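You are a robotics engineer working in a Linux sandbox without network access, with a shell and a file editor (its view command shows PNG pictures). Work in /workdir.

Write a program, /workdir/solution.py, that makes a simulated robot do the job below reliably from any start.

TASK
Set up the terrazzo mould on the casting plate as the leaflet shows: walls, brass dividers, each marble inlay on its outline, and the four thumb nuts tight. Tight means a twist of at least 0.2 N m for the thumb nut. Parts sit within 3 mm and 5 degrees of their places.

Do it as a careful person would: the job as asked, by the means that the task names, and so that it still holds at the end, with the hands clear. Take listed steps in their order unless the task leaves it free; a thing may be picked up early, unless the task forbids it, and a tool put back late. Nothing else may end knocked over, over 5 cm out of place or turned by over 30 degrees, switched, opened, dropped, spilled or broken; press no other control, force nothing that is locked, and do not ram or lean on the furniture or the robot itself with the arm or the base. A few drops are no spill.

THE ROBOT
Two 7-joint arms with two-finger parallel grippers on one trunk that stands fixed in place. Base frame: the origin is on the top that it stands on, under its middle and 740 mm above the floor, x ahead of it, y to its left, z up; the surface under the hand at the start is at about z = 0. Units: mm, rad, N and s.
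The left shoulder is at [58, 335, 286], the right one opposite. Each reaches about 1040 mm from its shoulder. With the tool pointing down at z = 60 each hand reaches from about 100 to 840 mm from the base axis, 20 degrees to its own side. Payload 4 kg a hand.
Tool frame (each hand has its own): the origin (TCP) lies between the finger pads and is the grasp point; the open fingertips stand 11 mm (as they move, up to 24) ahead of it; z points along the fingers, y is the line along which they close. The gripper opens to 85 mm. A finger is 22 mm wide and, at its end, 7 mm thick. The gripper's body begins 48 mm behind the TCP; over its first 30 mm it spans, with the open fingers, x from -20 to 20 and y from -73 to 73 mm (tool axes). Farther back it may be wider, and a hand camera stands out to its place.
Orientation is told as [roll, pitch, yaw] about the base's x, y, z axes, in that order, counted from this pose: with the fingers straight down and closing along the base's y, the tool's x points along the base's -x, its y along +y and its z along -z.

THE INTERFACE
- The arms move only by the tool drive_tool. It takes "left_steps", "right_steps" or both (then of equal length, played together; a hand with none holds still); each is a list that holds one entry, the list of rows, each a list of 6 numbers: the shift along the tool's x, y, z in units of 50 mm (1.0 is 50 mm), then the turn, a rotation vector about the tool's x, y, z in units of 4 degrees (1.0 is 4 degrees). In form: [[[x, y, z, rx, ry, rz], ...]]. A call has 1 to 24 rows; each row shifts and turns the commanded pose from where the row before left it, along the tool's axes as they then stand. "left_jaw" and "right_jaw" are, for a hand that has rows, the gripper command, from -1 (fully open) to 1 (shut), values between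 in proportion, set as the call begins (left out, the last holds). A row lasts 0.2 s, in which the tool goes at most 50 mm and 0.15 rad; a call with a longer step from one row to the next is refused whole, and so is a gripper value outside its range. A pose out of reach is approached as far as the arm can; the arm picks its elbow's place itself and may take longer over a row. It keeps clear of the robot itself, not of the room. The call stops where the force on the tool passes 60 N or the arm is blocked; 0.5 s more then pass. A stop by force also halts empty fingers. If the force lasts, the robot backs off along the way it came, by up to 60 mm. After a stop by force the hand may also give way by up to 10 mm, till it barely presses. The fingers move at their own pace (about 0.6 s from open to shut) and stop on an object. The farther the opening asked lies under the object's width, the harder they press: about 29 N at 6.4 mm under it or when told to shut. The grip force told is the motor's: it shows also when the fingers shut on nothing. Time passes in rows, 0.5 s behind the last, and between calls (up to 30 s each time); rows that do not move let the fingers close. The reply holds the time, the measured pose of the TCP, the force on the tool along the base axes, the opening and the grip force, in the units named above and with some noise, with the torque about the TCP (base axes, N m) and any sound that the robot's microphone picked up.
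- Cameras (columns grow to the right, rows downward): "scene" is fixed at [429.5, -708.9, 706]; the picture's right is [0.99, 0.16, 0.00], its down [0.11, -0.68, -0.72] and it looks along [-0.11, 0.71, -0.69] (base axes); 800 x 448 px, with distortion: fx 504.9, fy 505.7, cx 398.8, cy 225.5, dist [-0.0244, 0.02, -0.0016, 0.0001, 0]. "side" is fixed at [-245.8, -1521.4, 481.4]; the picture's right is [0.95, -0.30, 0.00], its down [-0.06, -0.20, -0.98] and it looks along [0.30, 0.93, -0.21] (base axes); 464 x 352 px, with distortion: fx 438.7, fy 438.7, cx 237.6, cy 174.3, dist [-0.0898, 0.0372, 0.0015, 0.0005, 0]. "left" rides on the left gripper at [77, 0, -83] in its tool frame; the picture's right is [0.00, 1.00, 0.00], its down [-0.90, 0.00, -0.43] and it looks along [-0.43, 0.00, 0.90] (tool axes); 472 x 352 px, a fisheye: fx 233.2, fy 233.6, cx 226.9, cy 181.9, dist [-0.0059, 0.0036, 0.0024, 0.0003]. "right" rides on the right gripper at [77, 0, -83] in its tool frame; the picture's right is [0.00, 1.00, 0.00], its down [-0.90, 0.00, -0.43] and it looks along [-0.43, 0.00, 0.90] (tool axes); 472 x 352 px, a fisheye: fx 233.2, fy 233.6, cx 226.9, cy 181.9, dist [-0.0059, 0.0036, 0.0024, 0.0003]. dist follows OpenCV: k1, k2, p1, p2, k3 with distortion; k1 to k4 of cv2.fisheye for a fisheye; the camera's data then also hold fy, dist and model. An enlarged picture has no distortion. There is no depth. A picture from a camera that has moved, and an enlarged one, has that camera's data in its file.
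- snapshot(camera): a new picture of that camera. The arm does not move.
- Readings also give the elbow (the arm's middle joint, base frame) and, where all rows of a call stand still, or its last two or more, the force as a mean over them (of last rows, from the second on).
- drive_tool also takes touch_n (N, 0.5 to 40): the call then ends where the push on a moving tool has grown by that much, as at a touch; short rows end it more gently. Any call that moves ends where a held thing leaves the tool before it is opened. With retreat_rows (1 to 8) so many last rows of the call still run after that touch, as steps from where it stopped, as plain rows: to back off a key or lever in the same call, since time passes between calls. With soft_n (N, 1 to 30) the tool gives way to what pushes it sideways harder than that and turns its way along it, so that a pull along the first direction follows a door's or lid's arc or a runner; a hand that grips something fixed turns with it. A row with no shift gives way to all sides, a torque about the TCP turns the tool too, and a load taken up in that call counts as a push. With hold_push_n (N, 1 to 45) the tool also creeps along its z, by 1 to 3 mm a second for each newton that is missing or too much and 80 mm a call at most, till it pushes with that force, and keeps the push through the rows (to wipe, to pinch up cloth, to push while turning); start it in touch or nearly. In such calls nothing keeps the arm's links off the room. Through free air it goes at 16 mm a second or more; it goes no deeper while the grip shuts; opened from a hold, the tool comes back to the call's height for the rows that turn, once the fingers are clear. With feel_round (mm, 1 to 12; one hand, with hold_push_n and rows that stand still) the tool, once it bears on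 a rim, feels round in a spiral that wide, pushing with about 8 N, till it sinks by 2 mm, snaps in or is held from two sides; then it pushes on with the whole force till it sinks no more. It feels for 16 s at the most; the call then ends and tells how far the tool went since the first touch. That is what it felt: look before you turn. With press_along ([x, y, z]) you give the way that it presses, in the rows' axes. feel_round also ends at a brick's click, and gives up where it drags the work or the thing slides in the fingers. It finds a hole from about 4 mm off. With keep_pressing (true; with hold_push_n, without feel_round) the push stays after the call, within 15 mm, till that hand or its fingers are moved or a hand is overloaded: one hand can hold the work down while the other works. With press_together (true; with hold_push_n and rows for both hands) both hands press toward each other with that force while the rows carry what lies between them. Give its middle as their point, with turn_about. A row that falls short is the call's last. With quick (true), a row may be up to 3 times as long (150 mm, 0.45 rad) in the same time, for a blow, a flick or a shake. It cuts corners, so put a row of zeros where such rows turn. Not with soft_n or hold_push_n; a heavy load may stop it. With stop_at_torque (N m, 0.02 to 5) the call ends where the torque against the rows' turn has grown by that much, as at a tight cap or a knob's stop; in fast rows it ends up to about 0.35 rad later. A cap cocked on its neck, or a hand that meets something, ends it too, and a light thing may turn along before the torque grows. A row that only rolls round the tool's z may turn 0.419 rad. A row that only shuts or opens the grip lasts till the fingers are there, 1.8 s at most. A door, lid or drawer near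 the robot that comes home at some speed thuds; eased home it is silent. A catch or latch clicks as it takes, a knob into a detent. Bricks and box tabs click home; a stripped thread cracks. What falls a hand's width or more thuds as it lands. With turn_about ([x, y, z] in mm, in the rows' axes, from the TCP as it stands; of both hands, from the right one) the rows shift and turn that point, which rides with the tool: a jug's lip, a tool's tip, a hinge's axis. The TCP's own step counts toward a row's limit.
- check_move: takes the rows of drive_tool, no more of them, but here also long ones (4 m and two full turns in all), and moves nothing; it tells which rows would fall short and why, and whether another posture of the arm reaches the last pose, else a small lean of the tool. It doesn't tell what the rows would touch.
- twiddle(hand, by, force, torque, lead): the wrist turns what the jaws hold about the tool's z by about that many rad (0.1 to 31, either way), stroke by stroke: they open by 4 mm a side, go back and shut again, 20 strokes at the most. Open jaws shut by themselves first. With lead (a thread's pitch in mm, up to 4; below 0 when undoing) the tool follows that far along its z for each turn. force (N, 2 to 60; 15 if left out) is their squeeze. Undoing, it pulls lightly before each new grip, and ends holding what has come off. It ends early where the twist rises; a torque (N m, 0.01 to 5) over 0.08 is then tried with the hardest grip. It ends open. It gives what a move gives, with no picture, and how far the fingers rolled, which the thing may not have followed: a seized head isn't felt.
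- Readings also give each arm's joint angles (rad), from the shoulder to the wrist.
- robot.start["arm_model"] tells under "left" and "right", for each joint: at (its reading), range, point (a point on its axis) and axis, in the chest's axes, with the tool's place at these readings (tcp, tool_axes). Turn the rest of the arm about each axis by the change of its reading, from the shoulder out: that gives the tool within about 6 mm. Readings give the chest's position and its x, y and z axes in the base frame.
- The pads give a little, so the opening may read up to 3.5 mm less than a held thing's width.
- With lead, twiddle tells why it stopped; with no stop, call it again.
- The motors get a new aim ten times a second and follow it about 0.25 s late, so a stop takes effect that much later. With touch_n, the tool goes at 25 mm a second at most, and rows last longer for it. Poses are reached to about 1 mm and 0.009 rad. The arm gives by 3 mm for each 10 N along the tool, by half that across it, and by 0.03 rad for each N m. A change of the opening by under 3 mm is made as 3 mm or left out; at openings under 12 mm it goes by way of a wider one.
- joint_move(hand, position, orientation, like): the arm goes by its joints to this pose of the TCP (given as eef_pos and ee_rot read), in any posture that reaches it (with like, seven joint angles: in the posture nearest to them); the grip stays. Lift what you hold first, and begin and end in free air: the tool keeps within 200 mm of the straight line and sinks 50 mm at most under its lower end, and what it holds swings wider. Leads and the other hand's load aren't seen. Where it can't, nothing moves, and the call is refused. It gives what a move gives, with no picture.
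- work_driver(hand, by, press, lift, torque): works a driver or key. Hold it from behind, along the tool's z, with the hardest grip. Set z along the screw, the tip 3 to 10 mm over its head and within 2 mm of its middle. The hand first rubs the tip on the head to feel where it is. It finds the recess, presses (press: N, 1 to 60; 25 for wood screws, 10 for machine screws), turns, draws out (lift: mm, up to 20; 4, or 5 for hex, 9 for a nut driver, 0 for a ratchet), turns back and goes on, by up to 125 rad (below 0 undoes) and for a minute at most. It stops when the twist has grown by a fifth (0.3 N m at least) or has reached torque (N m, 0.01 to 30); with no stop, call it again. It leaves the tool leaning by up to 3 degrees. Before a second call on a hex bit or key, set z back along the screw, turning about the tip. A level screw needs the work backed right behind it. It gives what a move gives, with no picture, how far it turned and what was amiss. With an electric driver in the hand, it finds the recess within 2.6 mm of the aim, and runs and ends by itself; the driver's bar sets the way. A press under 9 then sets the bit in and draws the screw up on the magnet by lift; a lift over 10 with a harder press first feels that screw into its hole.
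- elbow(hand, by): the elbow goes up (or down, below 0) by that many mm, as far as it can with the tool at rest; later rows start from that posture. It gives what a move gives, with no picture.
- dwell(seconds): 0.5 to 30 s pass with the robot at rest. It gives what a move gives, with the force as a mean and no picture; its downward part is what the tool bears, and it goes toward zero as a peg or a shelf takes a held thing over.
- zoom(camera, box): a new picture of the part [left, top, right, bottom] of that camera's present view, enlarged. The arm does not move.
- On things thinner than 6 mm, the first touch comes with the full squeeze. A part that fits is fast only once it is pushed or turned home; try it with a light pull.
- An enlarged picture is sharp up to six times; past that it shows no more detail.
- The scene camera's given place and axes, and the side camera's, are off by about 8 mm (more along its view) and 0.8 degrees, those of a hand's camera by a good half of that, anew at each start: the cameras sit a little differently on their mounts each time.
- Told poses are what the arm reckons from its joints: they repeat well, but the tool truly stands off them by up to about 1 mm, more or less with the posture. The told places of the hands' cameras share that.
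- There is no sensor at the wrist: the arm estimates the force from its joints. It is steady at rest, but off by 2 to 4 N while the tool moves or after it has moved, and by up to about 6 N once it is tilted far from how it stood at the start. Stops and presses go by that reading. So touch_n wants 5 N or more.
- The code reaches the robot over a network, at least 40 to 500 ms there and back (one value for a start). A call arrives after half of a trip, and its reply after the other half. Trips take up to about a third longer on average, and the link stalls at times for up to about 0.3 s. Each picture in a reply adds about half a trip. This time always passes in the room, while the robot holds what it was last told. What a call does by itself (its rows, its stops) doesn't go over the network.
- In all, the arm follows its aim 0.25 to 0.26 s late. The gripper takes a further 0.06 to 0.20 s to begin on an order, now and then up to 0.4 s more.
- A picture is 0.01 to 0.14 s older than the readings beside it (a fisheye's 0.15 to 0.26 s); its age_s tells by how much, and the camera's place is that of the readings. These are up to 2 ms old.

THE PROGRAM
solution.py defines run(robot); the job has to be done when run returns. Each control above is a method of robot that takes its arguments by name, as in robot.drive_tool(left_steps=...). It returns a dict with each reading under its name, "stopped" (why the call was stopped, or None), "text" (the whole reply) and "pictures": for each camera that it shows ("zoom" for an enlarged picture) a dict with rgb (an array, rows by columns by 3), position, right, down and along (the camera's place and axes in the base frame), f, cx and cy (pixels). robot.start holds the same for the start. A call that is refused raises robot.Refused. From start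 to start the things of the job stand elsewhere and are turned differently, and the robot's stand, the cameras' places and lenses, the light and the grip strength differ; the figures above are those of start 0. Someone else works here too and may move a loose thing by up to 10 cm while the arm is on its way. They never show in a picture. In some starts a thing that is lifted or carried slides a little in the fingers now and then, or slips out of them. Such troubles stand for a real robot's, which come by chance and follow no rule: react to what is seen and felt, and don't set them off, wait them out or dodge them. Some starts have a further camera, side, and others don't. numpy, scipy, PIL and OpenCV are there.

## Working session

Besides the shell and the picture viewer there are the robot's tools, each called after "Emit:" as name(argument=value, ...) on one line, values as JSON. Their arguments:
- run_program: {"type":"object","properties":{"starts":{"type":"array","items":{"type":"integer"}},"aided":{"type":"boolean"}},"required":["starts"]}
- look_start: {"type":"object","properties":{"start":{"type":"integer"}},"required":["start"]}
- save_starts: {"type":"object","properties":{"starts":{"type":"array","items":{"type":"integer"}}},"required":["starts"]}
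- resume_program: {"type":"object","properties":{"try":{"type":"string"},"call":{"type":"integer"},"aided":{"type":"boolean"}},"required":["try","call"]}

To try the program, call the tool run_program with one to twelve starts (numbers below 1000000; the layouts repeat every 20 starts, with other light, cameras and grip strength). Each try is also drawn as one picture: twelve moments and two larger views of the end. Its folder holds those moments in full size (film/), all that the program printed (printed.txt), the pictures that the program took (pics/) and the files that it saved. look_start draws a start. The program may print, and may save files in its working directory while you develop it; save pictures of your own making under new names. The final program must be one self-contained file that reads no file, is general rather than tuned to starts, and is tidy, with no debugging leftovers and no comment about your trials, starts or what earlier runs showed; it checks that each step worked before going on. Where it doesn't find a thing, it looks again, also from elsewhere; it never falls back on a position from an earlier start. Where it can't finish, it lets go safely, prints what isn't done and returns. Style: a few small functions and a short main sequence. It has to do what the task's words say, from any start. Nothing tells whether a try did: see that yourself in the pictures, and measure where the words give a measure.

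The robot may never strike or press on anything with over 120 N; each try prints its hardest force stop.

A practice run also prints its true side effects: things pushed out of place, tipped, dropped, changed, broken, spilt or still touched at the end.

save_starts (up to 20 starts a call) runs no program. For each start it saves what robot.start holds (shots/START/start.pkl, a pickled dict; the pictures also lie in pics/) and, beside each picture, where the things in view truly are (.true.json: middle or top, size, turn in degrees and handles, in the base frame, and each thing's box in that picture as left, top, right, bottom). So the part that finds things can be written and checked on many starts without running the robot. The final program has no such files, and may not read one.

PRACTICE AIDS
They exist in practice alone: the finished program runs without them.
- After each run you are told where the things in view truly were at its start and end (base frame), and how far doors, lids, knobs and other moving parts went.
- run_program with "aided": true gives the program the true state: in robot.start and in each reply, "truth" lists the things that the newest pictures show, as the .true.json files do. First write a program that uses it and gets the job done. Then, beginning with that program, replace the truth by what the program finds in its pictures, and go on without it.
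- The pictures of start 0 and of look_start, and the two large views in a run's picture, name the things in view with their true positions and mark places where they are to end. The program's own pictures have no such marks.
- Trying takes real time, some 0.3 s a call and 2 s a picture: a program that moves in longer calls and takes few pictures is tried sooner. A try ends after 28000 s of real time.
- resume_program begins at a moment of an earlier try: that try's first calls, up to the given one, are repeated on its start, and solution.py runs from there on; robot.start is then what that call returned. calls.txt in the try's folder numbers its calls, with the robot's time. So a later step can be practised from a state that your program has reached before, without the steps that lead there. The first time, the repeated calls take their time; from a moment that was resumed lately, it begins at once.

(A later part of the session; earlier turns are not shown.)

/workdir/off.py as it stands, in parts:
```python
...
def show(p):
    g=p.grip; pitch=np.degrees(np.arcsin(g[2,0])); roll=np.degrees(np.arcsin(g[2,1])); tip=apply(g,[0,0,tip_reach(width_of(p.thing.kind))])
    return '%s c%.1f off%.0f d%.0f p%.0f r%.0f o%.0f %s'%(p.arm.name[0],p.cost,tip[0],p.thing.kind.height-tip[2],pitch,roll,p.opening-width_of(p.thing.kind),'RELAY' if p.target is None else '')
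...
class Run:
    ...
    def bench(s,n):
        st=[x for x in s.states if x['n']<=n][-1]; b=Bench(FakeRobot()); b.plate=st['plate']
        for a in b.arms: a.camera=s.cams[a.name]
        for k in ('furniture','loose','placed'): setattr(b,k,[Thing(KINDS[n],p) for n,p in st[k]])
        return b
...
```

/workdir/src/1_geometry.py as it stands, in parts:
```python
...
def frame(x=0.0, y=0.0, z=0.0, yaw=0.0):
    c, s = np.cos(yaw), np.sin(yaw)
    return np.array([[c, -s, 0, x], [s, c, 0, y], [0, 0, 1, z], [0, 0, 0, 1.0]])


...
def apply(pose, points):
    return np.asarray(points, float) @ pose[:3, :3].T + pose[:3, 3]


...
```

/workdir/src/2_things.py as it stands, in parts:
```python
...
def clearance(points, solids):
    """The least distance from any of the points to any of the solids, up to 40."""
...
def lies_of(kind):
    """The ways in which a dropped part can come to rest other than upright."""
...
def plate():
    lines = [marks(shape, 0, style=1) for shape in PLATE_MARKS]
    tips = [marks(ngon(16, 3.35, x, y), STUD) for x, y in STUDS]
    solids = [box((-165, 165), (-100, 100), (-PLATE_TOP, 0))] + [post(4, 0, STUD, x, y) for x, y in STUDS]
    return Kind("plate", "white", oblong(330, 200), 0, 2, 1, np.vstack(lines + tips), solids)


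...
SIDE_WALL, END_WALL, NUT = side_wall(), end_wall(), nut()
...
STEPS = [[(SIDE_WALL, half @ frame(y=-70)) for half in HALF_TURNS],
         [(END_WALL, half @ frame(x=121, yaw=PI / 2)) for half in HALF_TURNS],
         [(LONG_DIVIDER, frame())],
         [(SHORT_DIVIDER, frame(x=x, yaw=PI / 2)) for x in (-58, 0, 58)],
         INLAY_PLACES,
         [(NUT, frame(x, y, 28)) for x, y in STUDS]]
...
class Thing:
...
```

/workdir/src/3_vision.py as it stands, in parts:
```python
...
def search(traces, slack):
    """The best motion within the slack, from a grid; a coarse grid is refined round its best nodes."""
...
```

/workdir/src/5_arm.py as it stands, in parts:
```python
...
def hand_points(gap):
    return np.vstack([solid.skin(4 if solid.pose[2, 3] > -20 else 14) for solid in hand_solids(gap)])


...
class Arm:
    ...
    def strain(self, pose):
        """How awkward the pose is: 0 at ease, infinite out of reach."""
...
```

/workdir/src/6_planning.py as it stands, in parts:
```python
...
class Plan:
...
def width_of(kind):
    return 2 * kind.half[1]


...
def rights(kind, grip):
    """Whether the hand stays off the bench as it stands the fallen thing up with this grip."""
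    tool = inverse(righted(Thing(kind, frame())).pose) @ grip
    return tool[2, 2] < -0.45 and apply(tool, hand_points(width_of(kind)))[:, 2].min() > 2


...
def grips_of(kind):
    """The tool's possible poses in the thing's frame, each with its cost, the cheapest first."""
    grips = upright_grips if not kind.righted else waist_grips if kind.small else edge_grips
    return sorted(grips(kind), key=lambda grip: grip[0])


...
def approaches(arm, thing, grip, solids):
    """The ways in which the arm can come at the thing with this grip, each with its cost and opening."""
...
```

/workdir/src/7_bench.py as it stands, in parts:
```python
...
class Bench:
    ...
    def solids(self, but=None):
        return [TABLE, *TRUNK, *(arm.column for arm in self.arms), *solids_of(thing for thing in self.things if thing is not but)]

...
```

```bash
cd /workdir && cat off.py t64.py; cat ev.sh ctx.sh rep.sh; ls runs
```

```text
import glob,pickle,time,json,sys
exec(''.join(open(f).read() for f in sorted(glob.glob('/workdir/src/[1-9]_*.py'))))
from u import grid as mosaic
np.set_printoptions(precision=3,suppress=True,linewidth=170)
def draw(view,things,solids=(),scale=1):
    im=np.clip(view.rgb,0,255).astype(np.uint8)[...,::-1].copy()
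    if scale!=1: im=cv2.resize(im,None,fx=scale,fy=scale,interpolation=cv2.INTER_CUBIC)
    for t in things:
        tr=traces_of([view],t.kind,t.pose,solids)
        if not tr: continue
        tr=tr[0]
        w,c=tr.peaks(); s=(c*(abs(w)<1.2)).max(1)
        for p,k in zip((tr.pixels+.5)*scale-.5,s): cv2.circle(im,tuple(np.round(p).astype(int)),0 if scale<1.5 else 1,(0,255,0) if k>.5 else (255,0,255),-1)
    return im
def views_of(pics,cams): return [View(p,cams[p['hand']],p['tcp'],85) for p in pics]
MOUNT=frame(77,0,-83); MOUNT[:3,:3]=np.array([[0,1,0],[-np.cos(.4446),0,-np.sin(.4446)],[-np.sin(.4446),0,np.cos(.4446)]]).T
def pp(T): return np.r_[T[:3,3],np.degrees(Rotation.from_matrix(T[:3,:3]).as_euler('xyz'))]
def load(i):
    f=sorted(glob.glob('/workdir/runs/009_*/D.pkl'))[i]; d=pickle.load(open(f,'rb')); c,P=pickle.load(open('/workdir/cal.pkl','rb'))[i]
    cams={h:Camera(MOUNT@c[h][0],c[h][1]) for h in c}
    return d,cams,views_of(d['survey'],cams),P
def rect(v,pose,xs,ys,s,step=10):
    us=np.arange(*xs,1/s); vs=np.arange(ys[1],ys[0],-1/s)
    X=apply(pose,np.stack(np.broadcast_arrays(us[None],vs[:,None],0),-1))
    im=np.clip(v.sample(v.pixels(X)),0,255).astype(np.uint8)[...,::-1].copy()
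    for x in range(int(np.ceil(xs[0]/step))*step,int(xs[1]),step):
        c=int(round((x-xs[0])*s))
        if x%(2*step)==0: cv2.putText(im,str(x),(c-8,12),0,.35,(255,0,0))
        for y in range(int(np.ceil(ys[0]/step))*step,int(ys[1]),step):
            r=int(round((ys[1]-y)*s)); cv2.circle(im,(c,r),1,(255,0,0),-1)
            if y%(2*step)==0: cv2.putText(im,str(y),(1,r+4),0,.35,(255,0,0))
    return im
class FakeRobot:
    def __init__(s,i=0): s.start=pickle.load(open(f'/workdir/shots/{i}/start.pkl','rb'))
def fake_arms(i=0):
    r=FakeRobot(i); R=dict(r.start); return Bench(r).arms
def show(p):
    g=p.grip; pitch=np.degrees(np.arcsin(g[2,0])); roll=np.degrees(np.arcsin(g[2,1])); tip=apply(g,[0,0,tip_reach(width_of(p.thing.kind))])
    return '%s c%.1f off%.0f d%.0f p%.0f r%.0f o%.0f %s'%(p.arm.name[0],p.cost,tip[0],p.thing.kind.height-tip[2],pitch,roll,p.opening-width_of(p.thing.kind),'RELAY' if p.target is None else '')
def stream(fn):
    out=[]
    with open(fn,'rb') as f:
        while True:
            try: out.append(pickle.load(f))
            except EOFError: return out
KINDS={k.name:k for k in PARTS+[PLATE,RACK,JAR,LEAFLET,BACK]}
KINDS.update({'%s/%d'%(p.name,i):l for p in PARTS for i,l in enumerate(lies_of(p))})
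NAME={v:k for k,v in KINDS.items()}
class Run:
    def __init__(s,tag):
        s.dir=glob.glob('/workdir/runs/'+tag.replace('_','_start'))[0]; s.raw={v['n']:v for v in stream(s.dir+'/views.pkl')}; s.states=stream(s.dir+'/states.pkl')
        try: s.fits=stream(s.dir+'/fits.pkl')
        except FileNotFoundError: s.fits=[]
        s.cams={h:Camera(*c) for h,c in s.states[-1]['cams'].items()}
        for h,(m,_) in pickle.load(open('/workdir/recal.pkl','rb')).get(tag,{}).items(): s.cams[h].mount=m
    def view(s,n):
        r=s.raw[n]
        v=View(dict(rgb=cv2.imdecode(r['jpg'],1),f=r['f'],cx=r['c'][0],cy=r['c'][1]),s.cams[r['hand']],r['tcp'],r['gap']); v.truth=r.get('truth')
        v.tcp,v.n,v.gap,v.arm=r['tcp'],n,r['gap'],r['hand']; return v
    def bench(s,n):
        st=[x for x in s.states if x['n']<=n][-1]; b=Bench(FakeRobot()); b.plate=st['plate']
        for a in b.arms: a.camera=s.cams[a.name]
        for k in ('furniture','loose','placed'): setattr(b,k,[Thing(KINDS[n],p) for n,p in st[k]])
        return b
    def overlay(s,n,scale=1):
        v=s.view(n); F=[f for f in s.fits if n in f['views']]; im=None
        base=np.clip(v.rgb,0,255).astype(np.uint8)[...,::-1]; im=cv2.resize(base,None,fx=scale,fy=scale,interpolation=cv2.INTER_CUBIC)
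        for f in F:
            if any(g['kind']==f['kind'] and g['score']>f['score'] and norm(g['pose'][:3,3]-f['pose'][:3,3])<10 for g in F): continue
            k=KINDS.get(f['kind']) or s.bench(n).mould()
            if k in PARTS and f['slack'][2]>0: k=k.gripped
            for tr in traces_of([v],k,f['pose'],[Solid(*x) for x in f['solids']]):
                w,c=tr.peaks(); q=(c*(abs(w)<1.2)).max(1)
                for p,g in zip((tr.pixels+.5)*scale-.5,q): cv2.circle(im,tuple(np.round(p).astype(int)),0 if scale<1.5 else 1,(0,255,0) if g>.5 else (255,0,255),-1)
        cv2.putText(im,str(n),(4,16),0,.6,(0,0,255),2); return im
from off import *
r=Run('019_1'); b=r.bench(739); target=b.plate@STEPS[5][0][1]
for k in lies_of(NUT)+lies_of(BLUE)+lies_of(BLACK):
    G=grips_of(k); print(NAME[k],len(G),'cheap',[(round(c,1),show(Plan(c,b.arms[0],Thing(k,frame()),frame(),g,40,0))[7:22],rights(k,g)) for c,g in G[:3]])
    t=time.time(); p=next(plans_for(b.arms,Thing(k,frame(400,330,0,1)),target,b.solids(),RELAY),None); print('   ',p and show(p),'%.1fs'%(time.time()-t))
#!/bin/bash
# events per try
for d in runs/$1_start${2:-*}; do echo "== ${d#runs/}"; awk '/LOOK_FOR/{on=1} on||!/found/' $d/log.txt | grep -E '^PUT FAILED|DROP|TOPPLE|!!|GAVE|Error|^END|hand_over|VACANT|  found|LOWELBOW|DRAG|UNWIND|set_down' | grep -v -E "!! dropped" | sed -E "s/^ *//; s/, / /g; s/-0\.0/0/g; s/\.[0-9]([] ])/\1/g; s/(found) [a-z ]*\[[0-9 ]* ([0-9]+)\]/\1 \2/; s/ (inlay|divider)//g; s/'//g; s/ next.*//" | cut -c1-${W:-120} | uniq | head -${N:-40} | tr '\n' ';' | sed 's/;DROP/\nDROP/g'; echo; done
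#!/bin/bash
# ctx.sh TAG pattern before after [nth]
f=runs/${1/_/_start}/log.txt; n=$(grep -n -E "$2" $f | sed -n "${5:-1}p" | cut -d: -f1); sed -n "$((n-$3)),$((n+$4))p" $f | sed -E "s/\{'stopped.*//; s/the held thing left the tool/LEFT/; s/-0\.0/0/g; s/\.0([], ])/\1/g; s/, / /g; s/ J( -?[0-9.]+){7}//; s/^ +/ /" | cut -c1-${W:-170}
#!/bin/bash
# troubles per try
for d in runs/$1_start*; do echo "== ${d#runs/} $(grep -c ^PUT $d/log.txt) puts, $(grep -c set_down $d/log.txt) setdowns; $(tail -1 $d/log.txt)"; grep -E '^  !!|LOOK_FOR|GAVE|TRUTH|Error' $d/log.txt | cut -c1-150 | sed 's/^ *//' | tr '\n' ';' | cut -c1-${2:-700}; echo; done
002_start0
003_start0
004_start0
005_start0
006_start0
007_start0
008_start0
009_start21
009_start22
009_start27
009_start30
009_start35
009_start36
010_start0
010_start2
011_start0
011_start2
012_start0
012_start1
012_start2
012_start3
012_start4
012_start5
012_start6
012_start7
012_start8
012_start9
013_start10
013_start11
013_start12
013_start13
013_start14
013_start15
013_start16
013_start17
013_start18
013_start19
013_start2
013_start7
014_start0
014_start11
014_start16
014_start3
014_start5
014_start8
015_start16
016_start16
017_start0
017_start1
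017_start18
017_start2
017_start3
017_start4
017_start6
017_start9
018_start18
019_start0
019_start1
019_start2
019_start3
019_start4
019_start6
```

```bash
cd /workdir && timeout 500 python t64.py
```

```text
thumb nut/0 86 cheap [(np.float64(0.7), 'off2 d17 p45 r0', np.True_), (np.float64(1.1), 'off2 d16 p60 r0', np.True_), (np.float64(1.6), 'off4 d17 p-30 r', np.True_)]
    l c2.6 off4 d17 p-30 r0 o15 RELAY 0.0s
thumb nut/1 92 cheap [(np.float64(-0.2), ' off-7 d16 p60 ', np.True_), (np.float64(-0.0), ' off-4 d17 p45 ', np.True_), (np.float64(0.0), 'off-7 d10 p60 r', np.True_)]
    l c1.4 off3 d18 p0 r0 o15 RELAY 0.0s
thumb nut/2 110 cheap [(np.float64(-0.1), ' off-4 d16 p60 ', np.True_), (np.float64(0.1), 'off-4 d17 p45 r', np.True_), (np.float64(1.5), 'off-1 d17 p45 r', np.True_)]
    None 2.9s
blue round inlay/0 94 cheap [(np.float64(1.2), 'off-4 d16 p60 r', np.True_), (np.float64(1.4), 'off-1 d17 p45 r', np.True_), (np.float64(1.5), 'off-1 d16 p60 r', np.True_)]
    l c2.7 off-4 d11 p60 r0 o15 RELAY 0.1s
black hexagon inlay/0 94 cheap [(np.float64(1.2), 'off-4 d16 p60 r', np.True_), (np.float64(1.4), 'off-1 d17 p45 r', np.True_), (np.float64(1.5), 'off-1 d16 p60 r', np.True_)]
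    l c2.7 off-4 d11 p60 r0 o15 RELAY 0.1s
```

```bash
cd /workdir && cat > t65.py <<'E'
from off import *
r=Run('019_1'); b=r.bench(739); target=b.plate@STEPS[5][0][1]
k=lies_of(NUT)[2]; t=Thing(k,frame(400,330,0,1)); S=b.solids()
print(k.half,k.height,k.solids)
for c,g in grips_of(k)[:12]:
    out=[]
    for arm in b.arms[:1]:
        for pose in [t.pose@s for s in k.turns][::4]:
            grasp=pose@g; th=Thing(k,pose)
            hand=apply(grasp,hand_points(width_of(k)+15))
            out.append((round(float(arm.strain(grasp)),1),round(float(clearance(hand,S)),1),round(float(clearance(hand,th.solids)),1),len(list(approaches(arm,th,g,S)))))
    print(round(c,1),show(Plan(c,b.arms[0],t,frame(),g,40,0)),rights(k,g),out)
E
python t65.py
```

```text
[14.  14.   9.4] 18.8 [Solid(pose=array([[ 1. , -0. ,  0. ,  0. ],
       [ 0. ,  1. ,  0. ,  0. ],
       [ 0. ,  0. ,  1. ,  9.4],
       [ 0. ,  0. ,  0. ,  1. ]]), half=array([14. , 14. ,  9.4]), corner=np.float64(14.0))]
-0.1 l c-0.1 off-4 d16 p60 r0 o12 RELAY True [(1.5, -5.4, 7.5, 0), (0.2, -5.4, 7.5, 0), (inf, -15.2, 7.5, 0), (0.2, -5.4, 7.5, 0), (1.2, -5.4, 7.5, 0), (inf, -5.4, 7.5, 0)]
0.1 l c0.1 off-4 d17 p45 r0 o12 RELAY True [(1.2, -4.4, 7.5, 0), (0.2, -4.4, 7.5, 0), (inf, -4.4, 7.5, 0), (0.3, -4.4, 7.5, 0), (1.0, -4.4, 7.5, 0), (inf, -4.4, 7.5, 0)]
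1.5 l c1.5 off-1 d17 p45 r0 o12 RELAY True [(1.2, -4.4, 7.5, 0), (0.2, -4.4, 7.5, 0), (inf, -4.4, 7.5, 0), (0.3, -4.4, 7.5, 0), (1.0, -4.4, 7.5, 0), (inf, -4.4, 7.5, 0)]
1.5 l c1.5 off-4 d11 p60 r0 o12 RELAY True [(1.5, -0.4, 7.5, 0), (0.2, -0.4, 7.5, 0), (inf, -15.2, 7.5, 0), (0.2, -0.4, 7.5, 0), (1.2, -0.4, 7.5, 0), (inf, -0.4, 7.5, 0)]
1.6 l c1.6 off-1 d16 p60 r0 o12 RELAY True [(1.5, -5.4, 7.5, 0), (0.2, -5.4, 7.5, 0), (inf, -18.1, 7.5, 0), (0.2, -5.4, 7.5, 0), (1.2, -5.4, 7.5, 0), (inf, -5.4, 7.5, 0)]
1.9 l c1.9 off-4 d17 p-45 r0 o12 RELAY True [(0.3, -4.4, 7.5, 0), (0.2, -4.4, 7.5, 0), (inf, -4.4, 7.5, 0), (0.3, -4.4, 7.5, 0), (0.2, -4.4, 7.5, 0), (0.3, -4.4, 7.5, 0)]
2.2 l c2.2 off-4 d16 p-60 r0 o12 RELAY True [(0.3, -30.9, 7.5, 0), (0.2, -30.9, 7.5, 0), (inf, -30.9, 7.5, 0), (0.2, -30.9, 7.5, 0), (0.3, -30.9, 7.5, 0), (0.7, -30.9, 7.5, 0)]
2.4 l c2.4 off0 d17 p-30 r0 o12 RELAY True [(0.2, -2.6, 7.5, 0), (0.2, -2.6, 7.5, 0), (inf, -2.6, 7.5, 0), (0.5, -2.6, 7.5, 0), (0.2, -2.6, 7.5, 0), (0.3, -2.6, 7.5, 0)]
3.1 l c3.1 off4 d17 p-30 r0 o12 RELAY True [(0.2, -2.6, 7.5, 0), (0.2, -2.6, 7.5, 0), (inf, -2.6, 7.5, 0), (0.5, -2.6, 7.5, 0), (0.2, -2.6, 7.5, 0), (0.3, -2.6, 7.5, 0)]
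3.3 l c3.3 off-1 d17 p-45 r0 o12 RELAY True [(0.3, -4.4, 7.5, 0), (0.2, -4.4, 7.5, 0), (inf, -4.4, 7.5, 0), (0.3, -4.4, 7.5, 0), (0.2, -4.4, 7.5, 0), (0.3, -4.4, 7.5, 0)]
3.8 l c3.8 off-4 d11 p-60 r0 o12 RELAY True [(0.3, -25.9, 7.5, 0), (0.2, -25.9, 7.5, 0), (inf, -25.9, 7.5, 0), (0.2, -25.9, 7.5, 0), (0.3, -25.9, 7.5, 0), (0.7, -25.9, 7.5, 0)]
3.8 l c3.8 off-1 d16 p-60 r0 o12 RELAY True [(0.3, -30.9, 7.5, 0), (0.2, -30.9, 7.5, 0), (inf, -30.9, 7.5, 0), (0.2, -30.9, 7.5, 0), (0.3, -30.9, 7.5, 0), (0.8, -30.9, 7.5, 0)]
```

```bash
cd /workdir && cat > t66.py <<'E'
import glob,re
for f in sorted(glob.glob('runs/01[3-9]_*/log.txt')):
    L=open(f).read().split('\n'); i=0
    while i<len(L):
        if L[i].strip()=='set_in':
            j=i+1; H=[]
            while j<len(L) and not re.match(r'  (inspect|tighten|free_hands|!!|approach)|PUT|END',L[j]):
                if L[j].startswith('    held'): H.append(L[j])
                j+=1
            if len(H)>3: print(f.split('/')[1],'line',i+1,len(H),re.match(r'    held \d+ ([a-z ]+)',H[0]).group(1),L[j][:50] if j<len(L) else '')
        i+=1
E
python t66.py
```

```text
017_start2 line 77 5 side wall    inspect
017_start2 line 133 5 side wall    inspect
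017_start3 line 1245 11 thumb nut    tighten
017_start3 line 1326 11 thumb nut    tighten
017_start9 line 215 18 end wall    !! the end wall doesn't go in call 246
017_start9 line 339 18 end wall    !! the end wall doesn't go in call 333
017_start9 line 461 18 end wall    !! the end wall doesn't go in call 426
017_start9 line 593 4 end wall    !! the end wall isn't seen in the hand call 465
017_start9 line 648 18 end wall    !! the end wall doesn't go in call 551
017_start9 line 770 15 end wall    !! the arm fell short call 630
017_start9 line 884 18 end wall    !! the end wall doesn't go in call 720
017_start9 line 1012 4 end wall    !! the end wall isn't seen in the hand call 764
017_start9 line 1073 10 end wall    !! the end wall isn't seen in the hand call 836
017_start9 line 1170 18 end wall    !! the end wall doesn't go in call 920
019_start0 line 469 5 short divider    inspect
019_start0 line 880 18 red square inlay    !! the red square inlay doesn't go in call 723
019_start0 line 1170 17 green round inlay    inspect
019_start3 line 128 5 side wall    inspect
019_start3 line 1032 5 thumb nut    tighten
019_start3 line 1085 11 thumb nut    tighten
019_start6 line 450 5 short divider    inspect
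019_start6 line 1056 11 thumb nut    tighten
```

```bash
cd /workdir && f() { sed -n "$2,$3p" runs/$1/log.txt | sed -E "s/\{'stopped.*//; s/-0\.0/0/g; s/\.0([], ])/\1/g; s/, / /g; s/ J( -?[0-9.]+){7}//; s/^ +/ /" | cut -c1-150; }; f 017_start9 195 250; echo ......; f 019_start3 1085 1135
```

```text
 plan end wall left c3.8 off0 d13 p0 r0 o25  [630.8 188.3 0 0 0 105.7]
 #166 l 1 {'left_jaw': -0.18} t340 [560.7 329.4 318.9] F [2.2 0.7 -1] g 50.4    
 #167 l 14  t344 [630.8 188.7 126.1] F [1.9 0.9 0.1] g 50.4    
 #168 l 2  t345 [631.3 188 126.3] F [2.1 0.4 -0.3] g 50.4    
 fit [169] end wall 0.85 [632.6 187.7 0 0 0 107.2] d [-1 -1.5 0 0 0 1.5] TRUE [0.2 -0.5 0] yaw -0 tilt 0
 fit [169] end wall 0.70 [632.5 187.7 0 0 0 -72.8] d [1 1.5 0 0 0 1.5] TRUE [-0.1 0.5 0] yaw 180 tilt 0
 fit [169] end wall/1 0.42 [641.7 190.3 0 0 0 -74.1] d [1.8 -2 0 0 0 0] TRUE [-0.2 -9 9.2] yaw -179 tilt 0
 fit [169] end wall/1 0.35 [638.2 190 0 0 0 105.2] d [-1.1 5.4 0 0 0 -0.6] TRUE [-0.6 5.6 9.2] yaw 2 tilt 0
 plan end wall left c2.7 off0 d18 p0 r0 o25  [632.6 187.7 0 0 0 107.2]
 pick
 #171 l 1 {'left_jaw': 0.41} t347 [631.3 188 126.2] F [2 0.4 -0.3] g 25.2    
 #172 l 4  t348 [632.4 187.9 61.2] F [1.6 1.6 -0.6] g 25.2    
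 fit [173] end wall 0.70 [632.8 188 0 0 0 107.4] d [0.2 -0.3 0 0 0 0.2] TRUE [-0.1 -0.2 0] yaw -0 tilt 0
 settled [0 0.4 -0.4 -0.1 0.2 -0.1]
 #174 l 11 {'touch_n': 11.2} t352 [632.3 187.2 34.4] F [1.7 1.6 -0.3] g 25.2    
 #175 l 2  t353 [633 188.1 34.4] F [1.5 1.7 -1] g 25.2    
 settled [0 -0.2 0.3 -0.1 0.2 -0.2]
 #176 l 1 {'left_jaw': 1.0} t354 [632.9 188 34.3] F [1.6 1.7 -1] g 10.1    
 fit [177] end wall 0.54 [633.3 188.3 0 0.1 0 107.3] d [0.1 -0.6 0 0 0 0.2] TRUE [-0.2 0.4 0] yaw -0 tilt 0
 #178 l 5  t356 [632.9 187.5 62.3] F [1.9 0.7 -1.5] g 10.1    
 set_in
 #179 l 24  t361 [268.5 -11.4 110.2] F [0.7 1.7 -0.6] g 10.1    
 #180 l 14  t365 [385.6 -271.4 94.9] F [1.8 1.4 -1.3] g 10.1    
 #181 l 2  t366 [384.9 -270.9 98.5] F [1.9 0.6 -1.6] g 10.1    
 held 182 end wall 0.59 [385 -271.8 64.4 -0.4 0.2 -0.2] d [0.1 -0.1 0.2 0 0 0.1] TRUE [-0.1 0.7 -0.4] yaw -1 tilt 0
 fit [182] mould 0.67 [384.2 -150.5 15 0 0 -90.1] d [0.1 0.1 0 0 0 -0.2] 
 #183 l 2  t367 [383.3 -272.1 85.6] F [0.7 1.8 5.3] g 10.1    
 held 184 end wall 0.53 [384 -272.7 52.1 0.2 -0.6 -0.1] d [0.1 0 0.7 0 0 0] TRUE [0.2 0.7 -1.1] yaw 0 tilt 2
 fit [184] mould 0.59 [384.1 -150.7 15 0 0 -90] d [0.4 0 0 0 0 0] 
 #185 l 2  t369 [383.4 -272.3 84.1] F [-0.2 2.4 7.5] g 10.1    
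 #186 l 2  t370 [382.6 -271.6 81.4] F [0.1 1 7.5] g 10.1    
 #187 l 2  t371 [382.7 -271.5 80.1] F [-0.8 1 7.7] g 10.1    
 #188 l 2  t372 [383.9 -271.5 80.3] F [-1.8 1.6 7.9] g 10.1    
 settled [-0.1 -0.4 -0.2 0.2 0.1 0]
 #189 l 10 {'touch_n': 7.0} t375 [383.8 -271.3 68.6] F [-0.7 -0.7 8.7] g 10.1    
 #190 l 2  t376 [384.1 -271.1 67.8] F [-0.5 -0.4 9.4] g 10.1    
 settled [-0.3 0 0.3 0.1 -0.3 0.1]
 #191 l 14 {'touch_n': 7.0} t378 [384 -271.3 67.3] F [1 1.3 1.4] g 10.1   STOP in row 5 (left hand): touch 
 held 192 end wall 0.48 [384.5 -272.5 40.3 -0.1 -0.3 0.4] d [0 -0.4 6.5 0 0 0.3] TRUE [-0.4 1.5 -6.3] yaw -0 tilt 19
 fit [192] mould 0.56 [384.1 -150.8 15 0 0 -89.5] d [0.4 0 0 0 0 0.4] 
 #193 l 4  t379 [383.9 -271 77.6] F [1.5 1.6 0.2] g 10.1    
 #194 l 3  t381 [384.5 -270.3 90.8] F [1 2.1 -1.1] g 10.1    
 held 195 end wall 0.37 [384.9 -271.7 63.9 0 -0.1 0.7] d [0 -0.3 0 0 0 0.7] TRUE [0.2 1.7 -6.9] yaw -2 tilt 18
 fit [195] mould 0.56 [384 -150.6 15 0 0 -89.6] d [0.3 -0.1 0 0 0 0.4] 
 #196 l 2  t382 [383.2 -270.6 74] F [0.4 0.3 0.6] g 10.1    
 held 197 end wall 0.42 [383.5 -272.1 46.9 -0.1 0 0.2] d [0 0 -0.2 0 0 -0.2] TRUE [0.5 2.1 -5.9] yaw -1 tilt 18
 fit [197] mould 0.57 [383.9 -151.1 15 0 0 -89.7] d [0.8 -0.1 0 0 0 0.2] 
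 #198 l 2  t384 [385 -270.2 73.8] F [0.6 0.3 0] g 10.1    
 #199 l 2  t385 [384.8 -270.3 73.9] F [0.5 0.8 -0.2] g 10.1    
 #200 l 2  t386 [383.3 -270.4 74] F [0.7 0.7 -0.1] g 10.1    
 #201 l 2  t387 [384.9 -270.5 73.7] F [1.5 0.9 0] g 10.1    
 settled [-0.7 0.2 -0.4 0.1 -0.1 -0.1]
 #202 l 10 {'touch_n': 7.0} t390 [383.9 -271.1 67.5] F [1.7 1.2 1.3] g 10.1   STOP in row 10 (left hand): touch 
 held 203 end wall 0.48 [384.4 -272.4 40.7 0.1 -0.4 0.1] d [0 0 0.2 0 0 0] TRUE [-0.4 1.5 -6.7] yaw -1 tilt 19
 fit [203] mould 0.60 [384.2 -150.7 15 0 0 -89.6] d [0.3 0.1 0 0 0 0.4] 
 #204 l 4  t392 [383.7 -271.1 76.9] F [1 1.3 -1.3] g 10.1    
......
 set_in
 #799 l 24  t1730 [240.8 -74.8 106.6] F [-0.4 -0.9 -2.6] g 25.5    
 #800 l 7  t1732 [314 -238 106.7] F [-2.3 0.5 -2.2] g 25.5    
 #801 l 2  t1734 [315 -239.9 106.4] F [-0.3 2.5 -1.7] g 25.5    
 held 802 thumb nut 0.91 [314.7 -239.5 77.3 0.1 -0.2 -90.3] d [0 0 0.1 0 0 0] 
 fit [802] mould 0.75 [385.2 -100.4 15 0 0 -90.1] d [0.2 0.2 0 0 0 0] 
 #803 l 2  t1735 [315.1 -239.8 89.7] F [-1.9 -0.5 -1] g 25.5    
 held 804 thumb nut 0.92 [314.7 -239.1 60.6 0.1 0.3 -89.8] d [0 0 0 0 0 0] 
 fit [804] mould 0.79 [385.3 -100.3 15 0 0 -90.2] d [0.1 0.4 0 0 0 -0.1] 
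 #805 l 2  t1737 [315.6 -239.7 89.6] F [0.4 -1 0.1] g 25.5    
 settled [-0.1 0.4 0.2 0.2 0.3 -0.1]
 #806 l 10 {'touch_n': 7.0} t1739 [315.3 -238.9 83.6] F [-2.2 -1.4 -1.5] g 25.5   STOP in row 8 (left hand): touch 
 held 807 thumb nut 0.93 [314.8 -238.4 54.4 -0.3 -0.1 -90.3] d [0 0 0 0 0 0] 
 fit [807] mould 0.79 [385.3 -100.4 15 0 0 -90.3] d [0.2 0.4 0 0 0 -0.2] 
 #808 l 4  t1741 [315.4 -240.4 94.6] F [-0.9 -2.1 -2.7] g 25.5    
 #809 l 3  t1742 [314.6 -239 106.5] F [-2.2 -0.8 -4.1] g 25.5    
 held 810 thumb nut 0.88 [314.4 -238.5 77.4 0.3 -0.1 -89.8] d [0 0 0.1 0 0 0] 
 fit [810] mould 0.76 [385.4 -100.2 15 0 0 -90.2] d [0 0.5 0 0 0 -0.1] 
 #811 l 2  t1744 [315.9 -239.7 89.8] F [-1.6 0.2 -1.4] g 25.5    
 held 812 thumb nut 0.92 [315.4 -239.1 60.7 -0.2 0.3 -90.3] d [0 0 0 0 0 0] 
 fit [812] mould 0.80 [385.2 -100.3 15 0 0 -90.2] d [0.1 0.3 0 0 0 0] 
 #813 l 2  t1745 [314.8 -239.7 89.1] F [-1.7 0 -0.2] g 25.5    
 settled [-0.1 -0.4 -0.3 0.2 0.3 -0.1]
 #814 l 10 {'touch_n': 7.0} t1747 [315.2 -239 84.2] F [-3.8 -0.8 1] g 25.5   STOP in row 8 (left hand): touch 
 held 815 thumb nut 0.93 [315 -238.5 55.1 0.3 -0.1 -90.3] d [0 0 0 0 0 0] 
 fit [815] mould 0.79 [385.4 -100.4 15 0 0 -90.2] d [0.2 0.5 0 0 0 -0.1] 
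 #816 l 4  t1749 [315.1 -239.6 93.9] F [-2.1 -1.3 -2.8] g 25.5    
 #817 l 3  t1751 [315.2 -239.4 105.9] F [-0.6 0.3 -3.5] g 25.5    
 held 818 thumb nut 0.88 [314.7 -238.9 76.8 -0.3 -0.1 -90.3] d [0 0 0 0 0 0] 
 fit [818] mould 0.75 [385.2 -100.4 15 0 0 -90.2] d [0.3 0.2 0 0 0 -0.1] 
 #819 l 2  t1752 [314.8 -239.2 90.1] F [-2.2 -1.7 -0.9] g 25.5    
 held 820 thumb nut 0.92 [314.5 -238.7 61 0.1 0 -89.9] d [0 0 0 0 0 0] 
 fit [820] mould 0.80 [385.3 -100.4 15 0 0 -90.2] d [0.2 0.4 0 0 0 -0.1] 
 #821 l 2  t1754 [314.7 -240.8 89.7] F [-1.7 0 -0.3] g 25.5    
 #822 l 2  t1755 [315.9 -240.9 89.2] F [-1.8 -0.9 -1.8] g 25.5    
 #823 l 2  t1756 [314.8 -240.7 89.3] F [-1.7 -1.1 -1.3] g 25.5    
 settled [0.1 -0.4 -0.1 0 0 -0.2]
 #824 l 10 {'touch_n': 7.0} t1758 [315 -240.8 86.1] F [-2.3 0.2 -0.5] g 25.5   STOP in row 7 (left hand): touch 
 held 825 thumb nut 0.92 [314.6 -240.3 57.1 0 0 -90.4] d [0 0 0 0 0 0] 
 fit [825] mould 0.82 [385.4 -100 15 0 0 -90.1] d [-0.1 0.4 0 0 0 0] 
 #826 l 3  t1760 [314.7 -241.1 92.8] F [-0.9 -1.3 -1.5] g 25.5    
 #827 l 3  t1761 [315.3 -239 106.3] F [-0.4 -1.7 -3.3] g 25.5    
 held 828 thumb nut 0.88 [314.9 -238.5 77.3 0 0.1 -89.9] d [0 0 0 0 0 0] 
 fit [828] mould 0.76 [385.4 -100.6 15 0 0 -90.3] d [0.4 0.4 0 0 0 -0.1] 
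 #829 l 2  t1763 [315.8 -239.8 90] F [-2.2 -0.6 -0.7] g 25.5    
 held 830 thumb nut 0.88 [315.4 -239.3 61 0 0.1 -90.4] d [0 0 0 0 0 0] 
 fit [830] mould 0.80 [385.4 -100.2 15 0 0 -90.2] d [0 0.5 0 0 0 -0.1] 
 #831 l 2  t1764 [315.9 -239.1 89.8] F [-2.7 -1 -1] g 25.5    
 #832 l 2  t1765 [314.7 -237.9 89.8] F [-2 -1.6 -0.5] g 25.5    
 #833 l 2  t1766 [315.4 -237.8 89] F [-2.2 -1.6 -1.8] g 25.5    
 settled [0.4 0.1 -0.3 0 0.1 -0.2]
```

```bash
cd /workdir && cat > t67.py <<'E'
import glob,re
for f in sorted(glob.glob('runs/01[2-9]_*/log.txt')):
    L=open(f).read().split('\n'); i=0; out=[]
    while i<len(L):
        if L[i].strip()=='set_in':
            j=i+1; H=[]; off=None; tcp=None
            while j<len(L) and not re.match(r'  (inspect|tighten|free_hands|!!|approach)|PUT|END',L[j]):
                m=re.search(r't\d+ \[([-\d.]+), ([-\d.]+), ([-\d.]+)\] F',L[j])
                if m: tcp=float(m.group(3))
                m=re.search(r'(held \d+|fit \[\d+\]) thumb nut [\d.]+ \[([-\d.]+), ([-\d.]+), ([-\d.]+)',L[j])
                if m: off=tcp-float(m.group(4))
                if 'touch_n' in L[j] and off: H.append(round(tcp-off,1))
                j+=1
            if H: out.append(H)
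        i+=1
    if out: print(f.split('/')[1],out)
E
python t67.py; grep -h twiddle runs/019_start3/log.txt | cut -c1-420 | head -8
```

```text
013_start10 [[51.2], [50.6], [50.9], [50.7]]
013_start11 [[50.8], [51.1], [50.8], [51.5]]
013_start12 [[55.6, 55.8, 55.7, 50.8], [55.6, 55.0, 57.1, 55.6, 57.3, 50.7], [50.5], [50.7]]
013_start13 [[50.8], [56.1, 56.0, 57.3, 50.5], [51.0], [50.8]]
013_start14 [[50.9], [51.3], [54.7], [57.5, 56.8, 57.7, 51.0]]
013_start15 [[55.5, 56.2, 56.1, 50.8]]
013_start17 [[56.2, 56.1, 57.5, 50.9], [51.4], [50.2], [50.9]]
013_start19 [[50.8], [51.1], [55.6, 56.3, 57.6, 51.4], [50.8]]
013_start2 [[50.8], [55.6, 56.5, 57.5, 51.2], [50.9], [50.4]]
013_start7 [[50.9], [56.4, 56.4, 57.6, 51.4], [51.4], [55.9, 51.2]]
017_start3 [[55.0, 55.3, 56.6, 50.3], [55.5, 55.4, 55.7, 50.2], [50.7], [50.2]]
019_start0 [[50.3], [50.5], [50.6], [50.7]]
019_start3 [[50.8], [55.5, 50.2], [54.5, 55.1, 57.0, 50.2], [50.4]]
019_start6 [[50.0], [55.2, 55.4, 56.6, 50.3], [50.0], [50.6]]
     #708 r twiddle0 {'by': 31, 'force': 15, 'torque': 0.4, 'lead': 1.25} t1274 [454.7, -239.4, 77.8] F [-3.3, -0.6, -1.1] g 41.7 J 0.8 0.7 0.9 2.0 -0.8 0.8 -2.9  ('T', [-0.06, -0.52, 0.16], '')  {'fingers rolled': 14.486, 'strokes': 6}
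     #709 r twiddle0 {'by': 31, 'force': 15, 'torque': 0.4, 'lead': 1.25} t1346 [454.7, -238.7, 74.6] F [-1.9, -1.7, -2.4] g 41.1 J 0.9 0.7 1.0 2.0 -0.8 0.8 -2.9  ('T', [0.06, -0.22, 0.19], '')  {'fingers rolled': 15.708, 'strokes': 6}
     #710 r twiddle0 {'by': 31, 'force': 15, 'torque': 0.4, 'lead': 1.25} t1398 [454.7, -238.8, 73.4] F [-2.7, -1.8, -1.6] g 39.3 J 0.6 0.6 0.5 2.0 -0.4 0.6 -1.4  ('T', [0.14, -0.27, 0.14], '') STOP t at the wrist rose to the torque asked for {'fingers rolled': 8.098, 'strokes': 5}
     #776 l twiddle0 {'by': 31, 'force': 15, 'torque': 0.4, 'lead': 1.25} t1576 [455.0, 38.4, 78.0] F [-2.2, -0.4, -1.5] g 42.0 J 0.1 1.0 -1.0 1.6 0.9 1.1 2.8  ('T', [0.06, -0.34, 0.04], '')  {'fingers rolled': 15.184, 'strokes': 6}
     #777 l twiddle0 {'by': 31, 'force': 15, 'torque': 0.4, 'lead': 1.25} t1648 [455.2, 38.4, 75.4] F [-1.7, -0.9, -1.3] g 41.7 J 0.1 1.0 -1.0 1.6 0.9 1.0 2.9  ('T', [0.13, -0.28, 0.04], '')  {'fingers rolled': 15.708, 'strokes': 6}
     #778 l twiddle0 {'by': 31, 'force': 15, 'torque': 0.4, 'lead': 1.25} t1699 [454.9, 39.4, 74.3] F [-2.0, -1.8, 0.1] g 41.1 J 0.4 0.7 -0.4 1.7 0.3 0.8 0.7  ('T', [0.23, -0.23, -0.02], '') STOP t at the wrist rose to the torque asked for {'fingers rolled': 7.662, 'strokes': 5}
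     #835 l twiddle0 {'by': 31, 'force': 15, 'torque': 0.4, 'lead': 1.25} t1831 [315.2, -239.0, 77.1] F [-2.0, -1.3, -1.7] g 39.3 J 0.8 1.1 -0.8 1.1 0.8 1.3 2.8  ('T', [0.07, -0.26, 0.02], '')  {'fingers rolled': 15.359, 'strokes': 6}
     #836 l twiddle0 {'by': 31, 'force': 15, 'torque': 0.4, 'lead': 1.25} t1903 [315.0, -239.4, 73.3] F [-0.6, -1.9, -1.5] g 39.3 J 0.8 1.1 -0.8 1.1 0.7 1.3 2.8  ('T', [0.22, -0.07, 0.01], '')  {'fingers rolled': 15.708, 'strokes': 6}
```

```bash
cd /workdir && f() { sed -n "$2,$3p" runs/$1/log.txt | sed -E "s/\{'stopped.*//; s/-0\.0/0/g; s/\.0([], ])/\1/g; s/, / /g; s/ J( -?[0-9.]+){7}//; s/^ +/ /" | cut -c1-150; }; f 017_start2 80 108; echo ......; grep -l "side wall slipped" runs/01[2-9]*/log.txt; W=150 ./ctx.sh 019_3 "side wall slipped" 16 1
```

```text
 held 81 side wall 0.57 [316 -199.8 77.6 0.1 -0.1 -90.1] d [0 -0.1 -0.3 0 0 0] TRUE [0.3 0.1 0.4] yaw 0 tilt 0
 fit [81] mould 0.97 [385.4 -200.5 15 0 0 -90] d [0.2 0 0 0 0 0] 
 #82 l 2  t197 [315.3 -201.3 94.2] F [-0.1 -0.9 -1.1] g 24    
 held 83 side wall 0.58 [315.2 -200.9 59.9 0.1 -0.1 -90.1] d [0 0 0.1 0 0 0] TRUE [-0.9 -0.2 0.1] yaw 0 tilt 0
 fit [83] mould 0.97 [385.7 -200.6 15 0 0 -90] d [0.4 0.3 0 0 0 0] 
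 #84 l 2  t200 [315.3 -201.3 94.5] F [-0.1 -0.9 -1] g 24    
 #85 l 2  t201 [316.3 -201.2 94.7] F [-0.3 -1 -1.2] g 24    
 settled [-0.2 0.4 0.1 -0.1 -0.1 -0.1]
 #86 l 10 {'touch_n': 7.0} t204 [315.4 -200.7 84.8] F [1.5 -1.2 -1.9] g 24   STOP in row 10 (left hand): touch 
 held 87 side wall 0.48 [315.3 -200.6 50.9 0.1 -0.6 -89.6] d [0 0.1 0.4 0 0 0.1] TRUE [-0.5 -0.3 0.1] yaw -0 tilt 3
 fit [87] mould 0.97 [385 -200.7 15 0 0 -90.1] d [0.5 -0.3 0 0 0 0] 
 #88 l 4  t207 [315.6 -200.6 96.5] F [1.3 -0.7 -3.5] g 24    
 #89 l 3  t208 [314.9 -200.3 111] F [1.6 0.1 -3] g 24    
 held 90 side wall 0.48 [314.8 -199.9 77.6 0.2 -0.1 -89.9] d [0 -0.1 0.5 0 0 0.1] TRUE [-0.9 0.3 -0.6] yaw -0 tilt 2
 fit [90] mould 0.97 [385.3 -200.5 15 0 0 -90] d [0.3 0 0 0 0 0.1] 
 #91 l 2  t211 [315.7 -201 93.9] F [0.3 -0.1 -2] g 24    
 held 92 side wall 0.57 [315.3 -200.4 60.3 -0.3 0.2 -89.9] d [0 0 -0.2 0 0 0] TRUE [-0.5 -0.4 -0.3] yaw -0 tilt 2
 fit [92] mould 0.97 [385.2 -200.3 15 0 0 -89.9] d [0.1 -0.1 0 0 0 0.1] 
 settled [-0.2 0.3 0 0.3 0.2 0.1]
 #93 l 10 {'touch_n': 7.0} t214 [315.1 -200.8 81] F [-0.1 0.3 -1.2] g 24    
 settled [0 -0.3 0.1 -0.1 -0.2 -0.2]
 #94 l 20 {'touch_n': 7.0} t219 [315.9 -200.7 48.7] F [0 -0.1 -1.1] g 24   STOP in row 19 (left hand): touch 
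 #95 l 1 {'left_jaw': 0.35} t221 [315.9 -200.8 48.8] F [0.4 0.2 0.4] g 27.6    
 #96 l 9  t224 [315.9 -201.3 103.9] F [0.4 0.4 -1.8] g 27.6    
 inspect
 fit [97] mould 0.97 [385.1 -200.5 15 0 0 -90] d [0.3 -0.2 0 0 0 0.1] 
 fit [97] side wall 0.77 [315.7 -200.5 15 0 0 -90] d [-0.1 0.6 0 0 0 0] TRUE [-0.5 0.3 0] yaw -0 tilt 0
PUT side wall [0 70] call 97 real 540
 approach
......
runs/017_start18/log.txt
runs/019_start1/log.txtsed: invalid option -- '1'
Usage: sed [OPTION]... {script-only-if-no-other-script} [input-file]...

  -n, --quiet, --silent
                 suppress automatic printing of pattern space
      --debug
                 annotate program execution
  -e script, --expression=script
                 add the script to the commands to be executed
  -f script-file, --file=script-file
                 add the contents of script-file to the commands to be executed
  --follow-symlinks
                 follow symlinks when processing in place
  -i[SUFFIX], --in-place[=SUFFIX]
                 edit files in place (makes backup if SUFFIX supplied)
  -l N, --line-length=N
                 specify the desired line-wrap length for the 'l' command
  --posix
                 disable all GNU extensions.
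  -E, -r, --regexp-extended
                 use extended regular expressions in the script
                 (for portability use POSIX -E).
  -s, --separate
                 consider files as separate rather than as a single,
                 continuous long stream.
      --sandbox
                 operate in sandbox mode (disable e/r/w commands).
  -u, --unbuffered
                 load minimal amounts of data from the input files and flush
                 the output buffers more often
  -z, --null-data
                 separate lines by NUL characters
      --help     display this help and exit
      --version  output version information and exit

If no -e, --expression, -f, or --file option is given, then the first
non-option argument is taken as the sed script to interpret.  All
remaining arguments are names of input files; if no input files are
specified, then the standard input is read.

GNU sed home page: <https://www.gnu.org/software/sed/>.
General help using GNU software: <https://www.gnu.org/gethelp/>.
```

```bash
cd /workdir && W=150 ./ctx.sh 019_1 "side wall slipped" 16 1;  W=150 ./ctx.sh 017_18 "side wall slipped" 12 1
```

```text
 #115 l 2  t248 [456 -0.7 93.4] F [0.6 -0.7 -0.6] g 23.9    
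 held 116 side wall 0.60 [456 -0.4 60.9 0 -0.3 89.8] d [0 0 0.2 0 0 0.1] TRUE [0.5 0 -0.9] yaw 0 tilt 0
 fit [116] mould 0.90 [386.1 -0.3 15 0 0 -90.2] d [0.2 1.3 0 0 0 -0.2] 
 settled [0 -0.1 0.6 0 0.3 0]
 #117 l 11 {'touch_n': 7.0} t252 [456.1 -1.3 80.8] F [1.7 -1.5 2.5] g 23.9    
 #118 l 2  t253 [456 -1 80.7] F [1 -0.6 2.9] g 23.9    
 #119 l 2  t255 [456 -1 80.6] F [0.8 -0.4 4.9] g 23.9    
 settled [-0.3 -0.1 0.8 0.1 -0.2 0]
 #120 l 21 {'touch_n': 7.0} t256 [455.8 -0.7 80.2] F [0.2 -1.2 -2.2] g 23.9   STOP in row 4 (left hand): touch 
 held 121 side wall 0.58 [455.7 -0.3 46.9 0.1 -3.4 89.9] d [0.4 0 -0.8 0 -3.6 0] TRUE [0.1 -0.3 0.1] yaw 0 tilt 4
 fit [121] mould 0.92 [385.7 -0.1 15 0 0 -90.1] d [-0.1 0.9 0 0 0 -0.1] 
 #122 l 4  t259 [455.5 -1.3 83.7] F [1.7 -5.8 -11.4] g 23.9    
 #123 l 4  t260 [451.8 -0.7 93] F [5.1 -15.5 -42.1] g 23.9    
 !! the arm fell short call 123
 free_hands
 #124 l 5  t262 [455.5 2.4 138.7] F [2.1 -0.9 2.3] g 0   STOP in row 5 (left hand): LEFT 
 !! the side wall slipped out call 124
 free_hands
 #136 l 2  t286 [530.1 125 60.2] F [0.6 -0.7 1.4] g 39.2    
 #137 l 2  t287 [530.3 126.4 60.2] F [0.2 -0.3 2.1] g 39.2    
 #138 l 2  t288 [530 125.2 60.4] F [1.2 0.1 1.9] g 39.2    
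 settled [0.3 -0.4 0.1 0.1 0 -0.1]
 #139 l 10 {'touch_n': 11.2} t290 [530.1 125.5 33.6] F [-0.5 -0.2 1.8] g 39.2    
 #140 l 2  t291 [529.9 125.4 33.5] F [-1.1 0 1.1] g 39.2    
 settled [0.4 -0.2 -0.2 0 0.1 -0.1]
 #141 l 1 {'left_jaw': 1.0} t292 [529.8 125.5 33.4] F [-1.4 -0.1 0.8] g 24.1    
 fit [142] side wall 0.51 [530.5 125.3 0 0 0 -177.3] d [-0.3 0.2 0 0 0 0.1] TRUE [-0.5 -1.6 0] yaw 0 tilt 0
 #143 l 5  t294 [530.6 125.2 60.8] F [0.3 0.5 -0.8] g 24.1    
 set_in
 #144 l 24  t297 [336 210.1 86] F [0 -1.3 1.2] g 0   STOP in row 9 (left hand): LEFT 
 !! the side wall slipped out call 144
 free_hands
```

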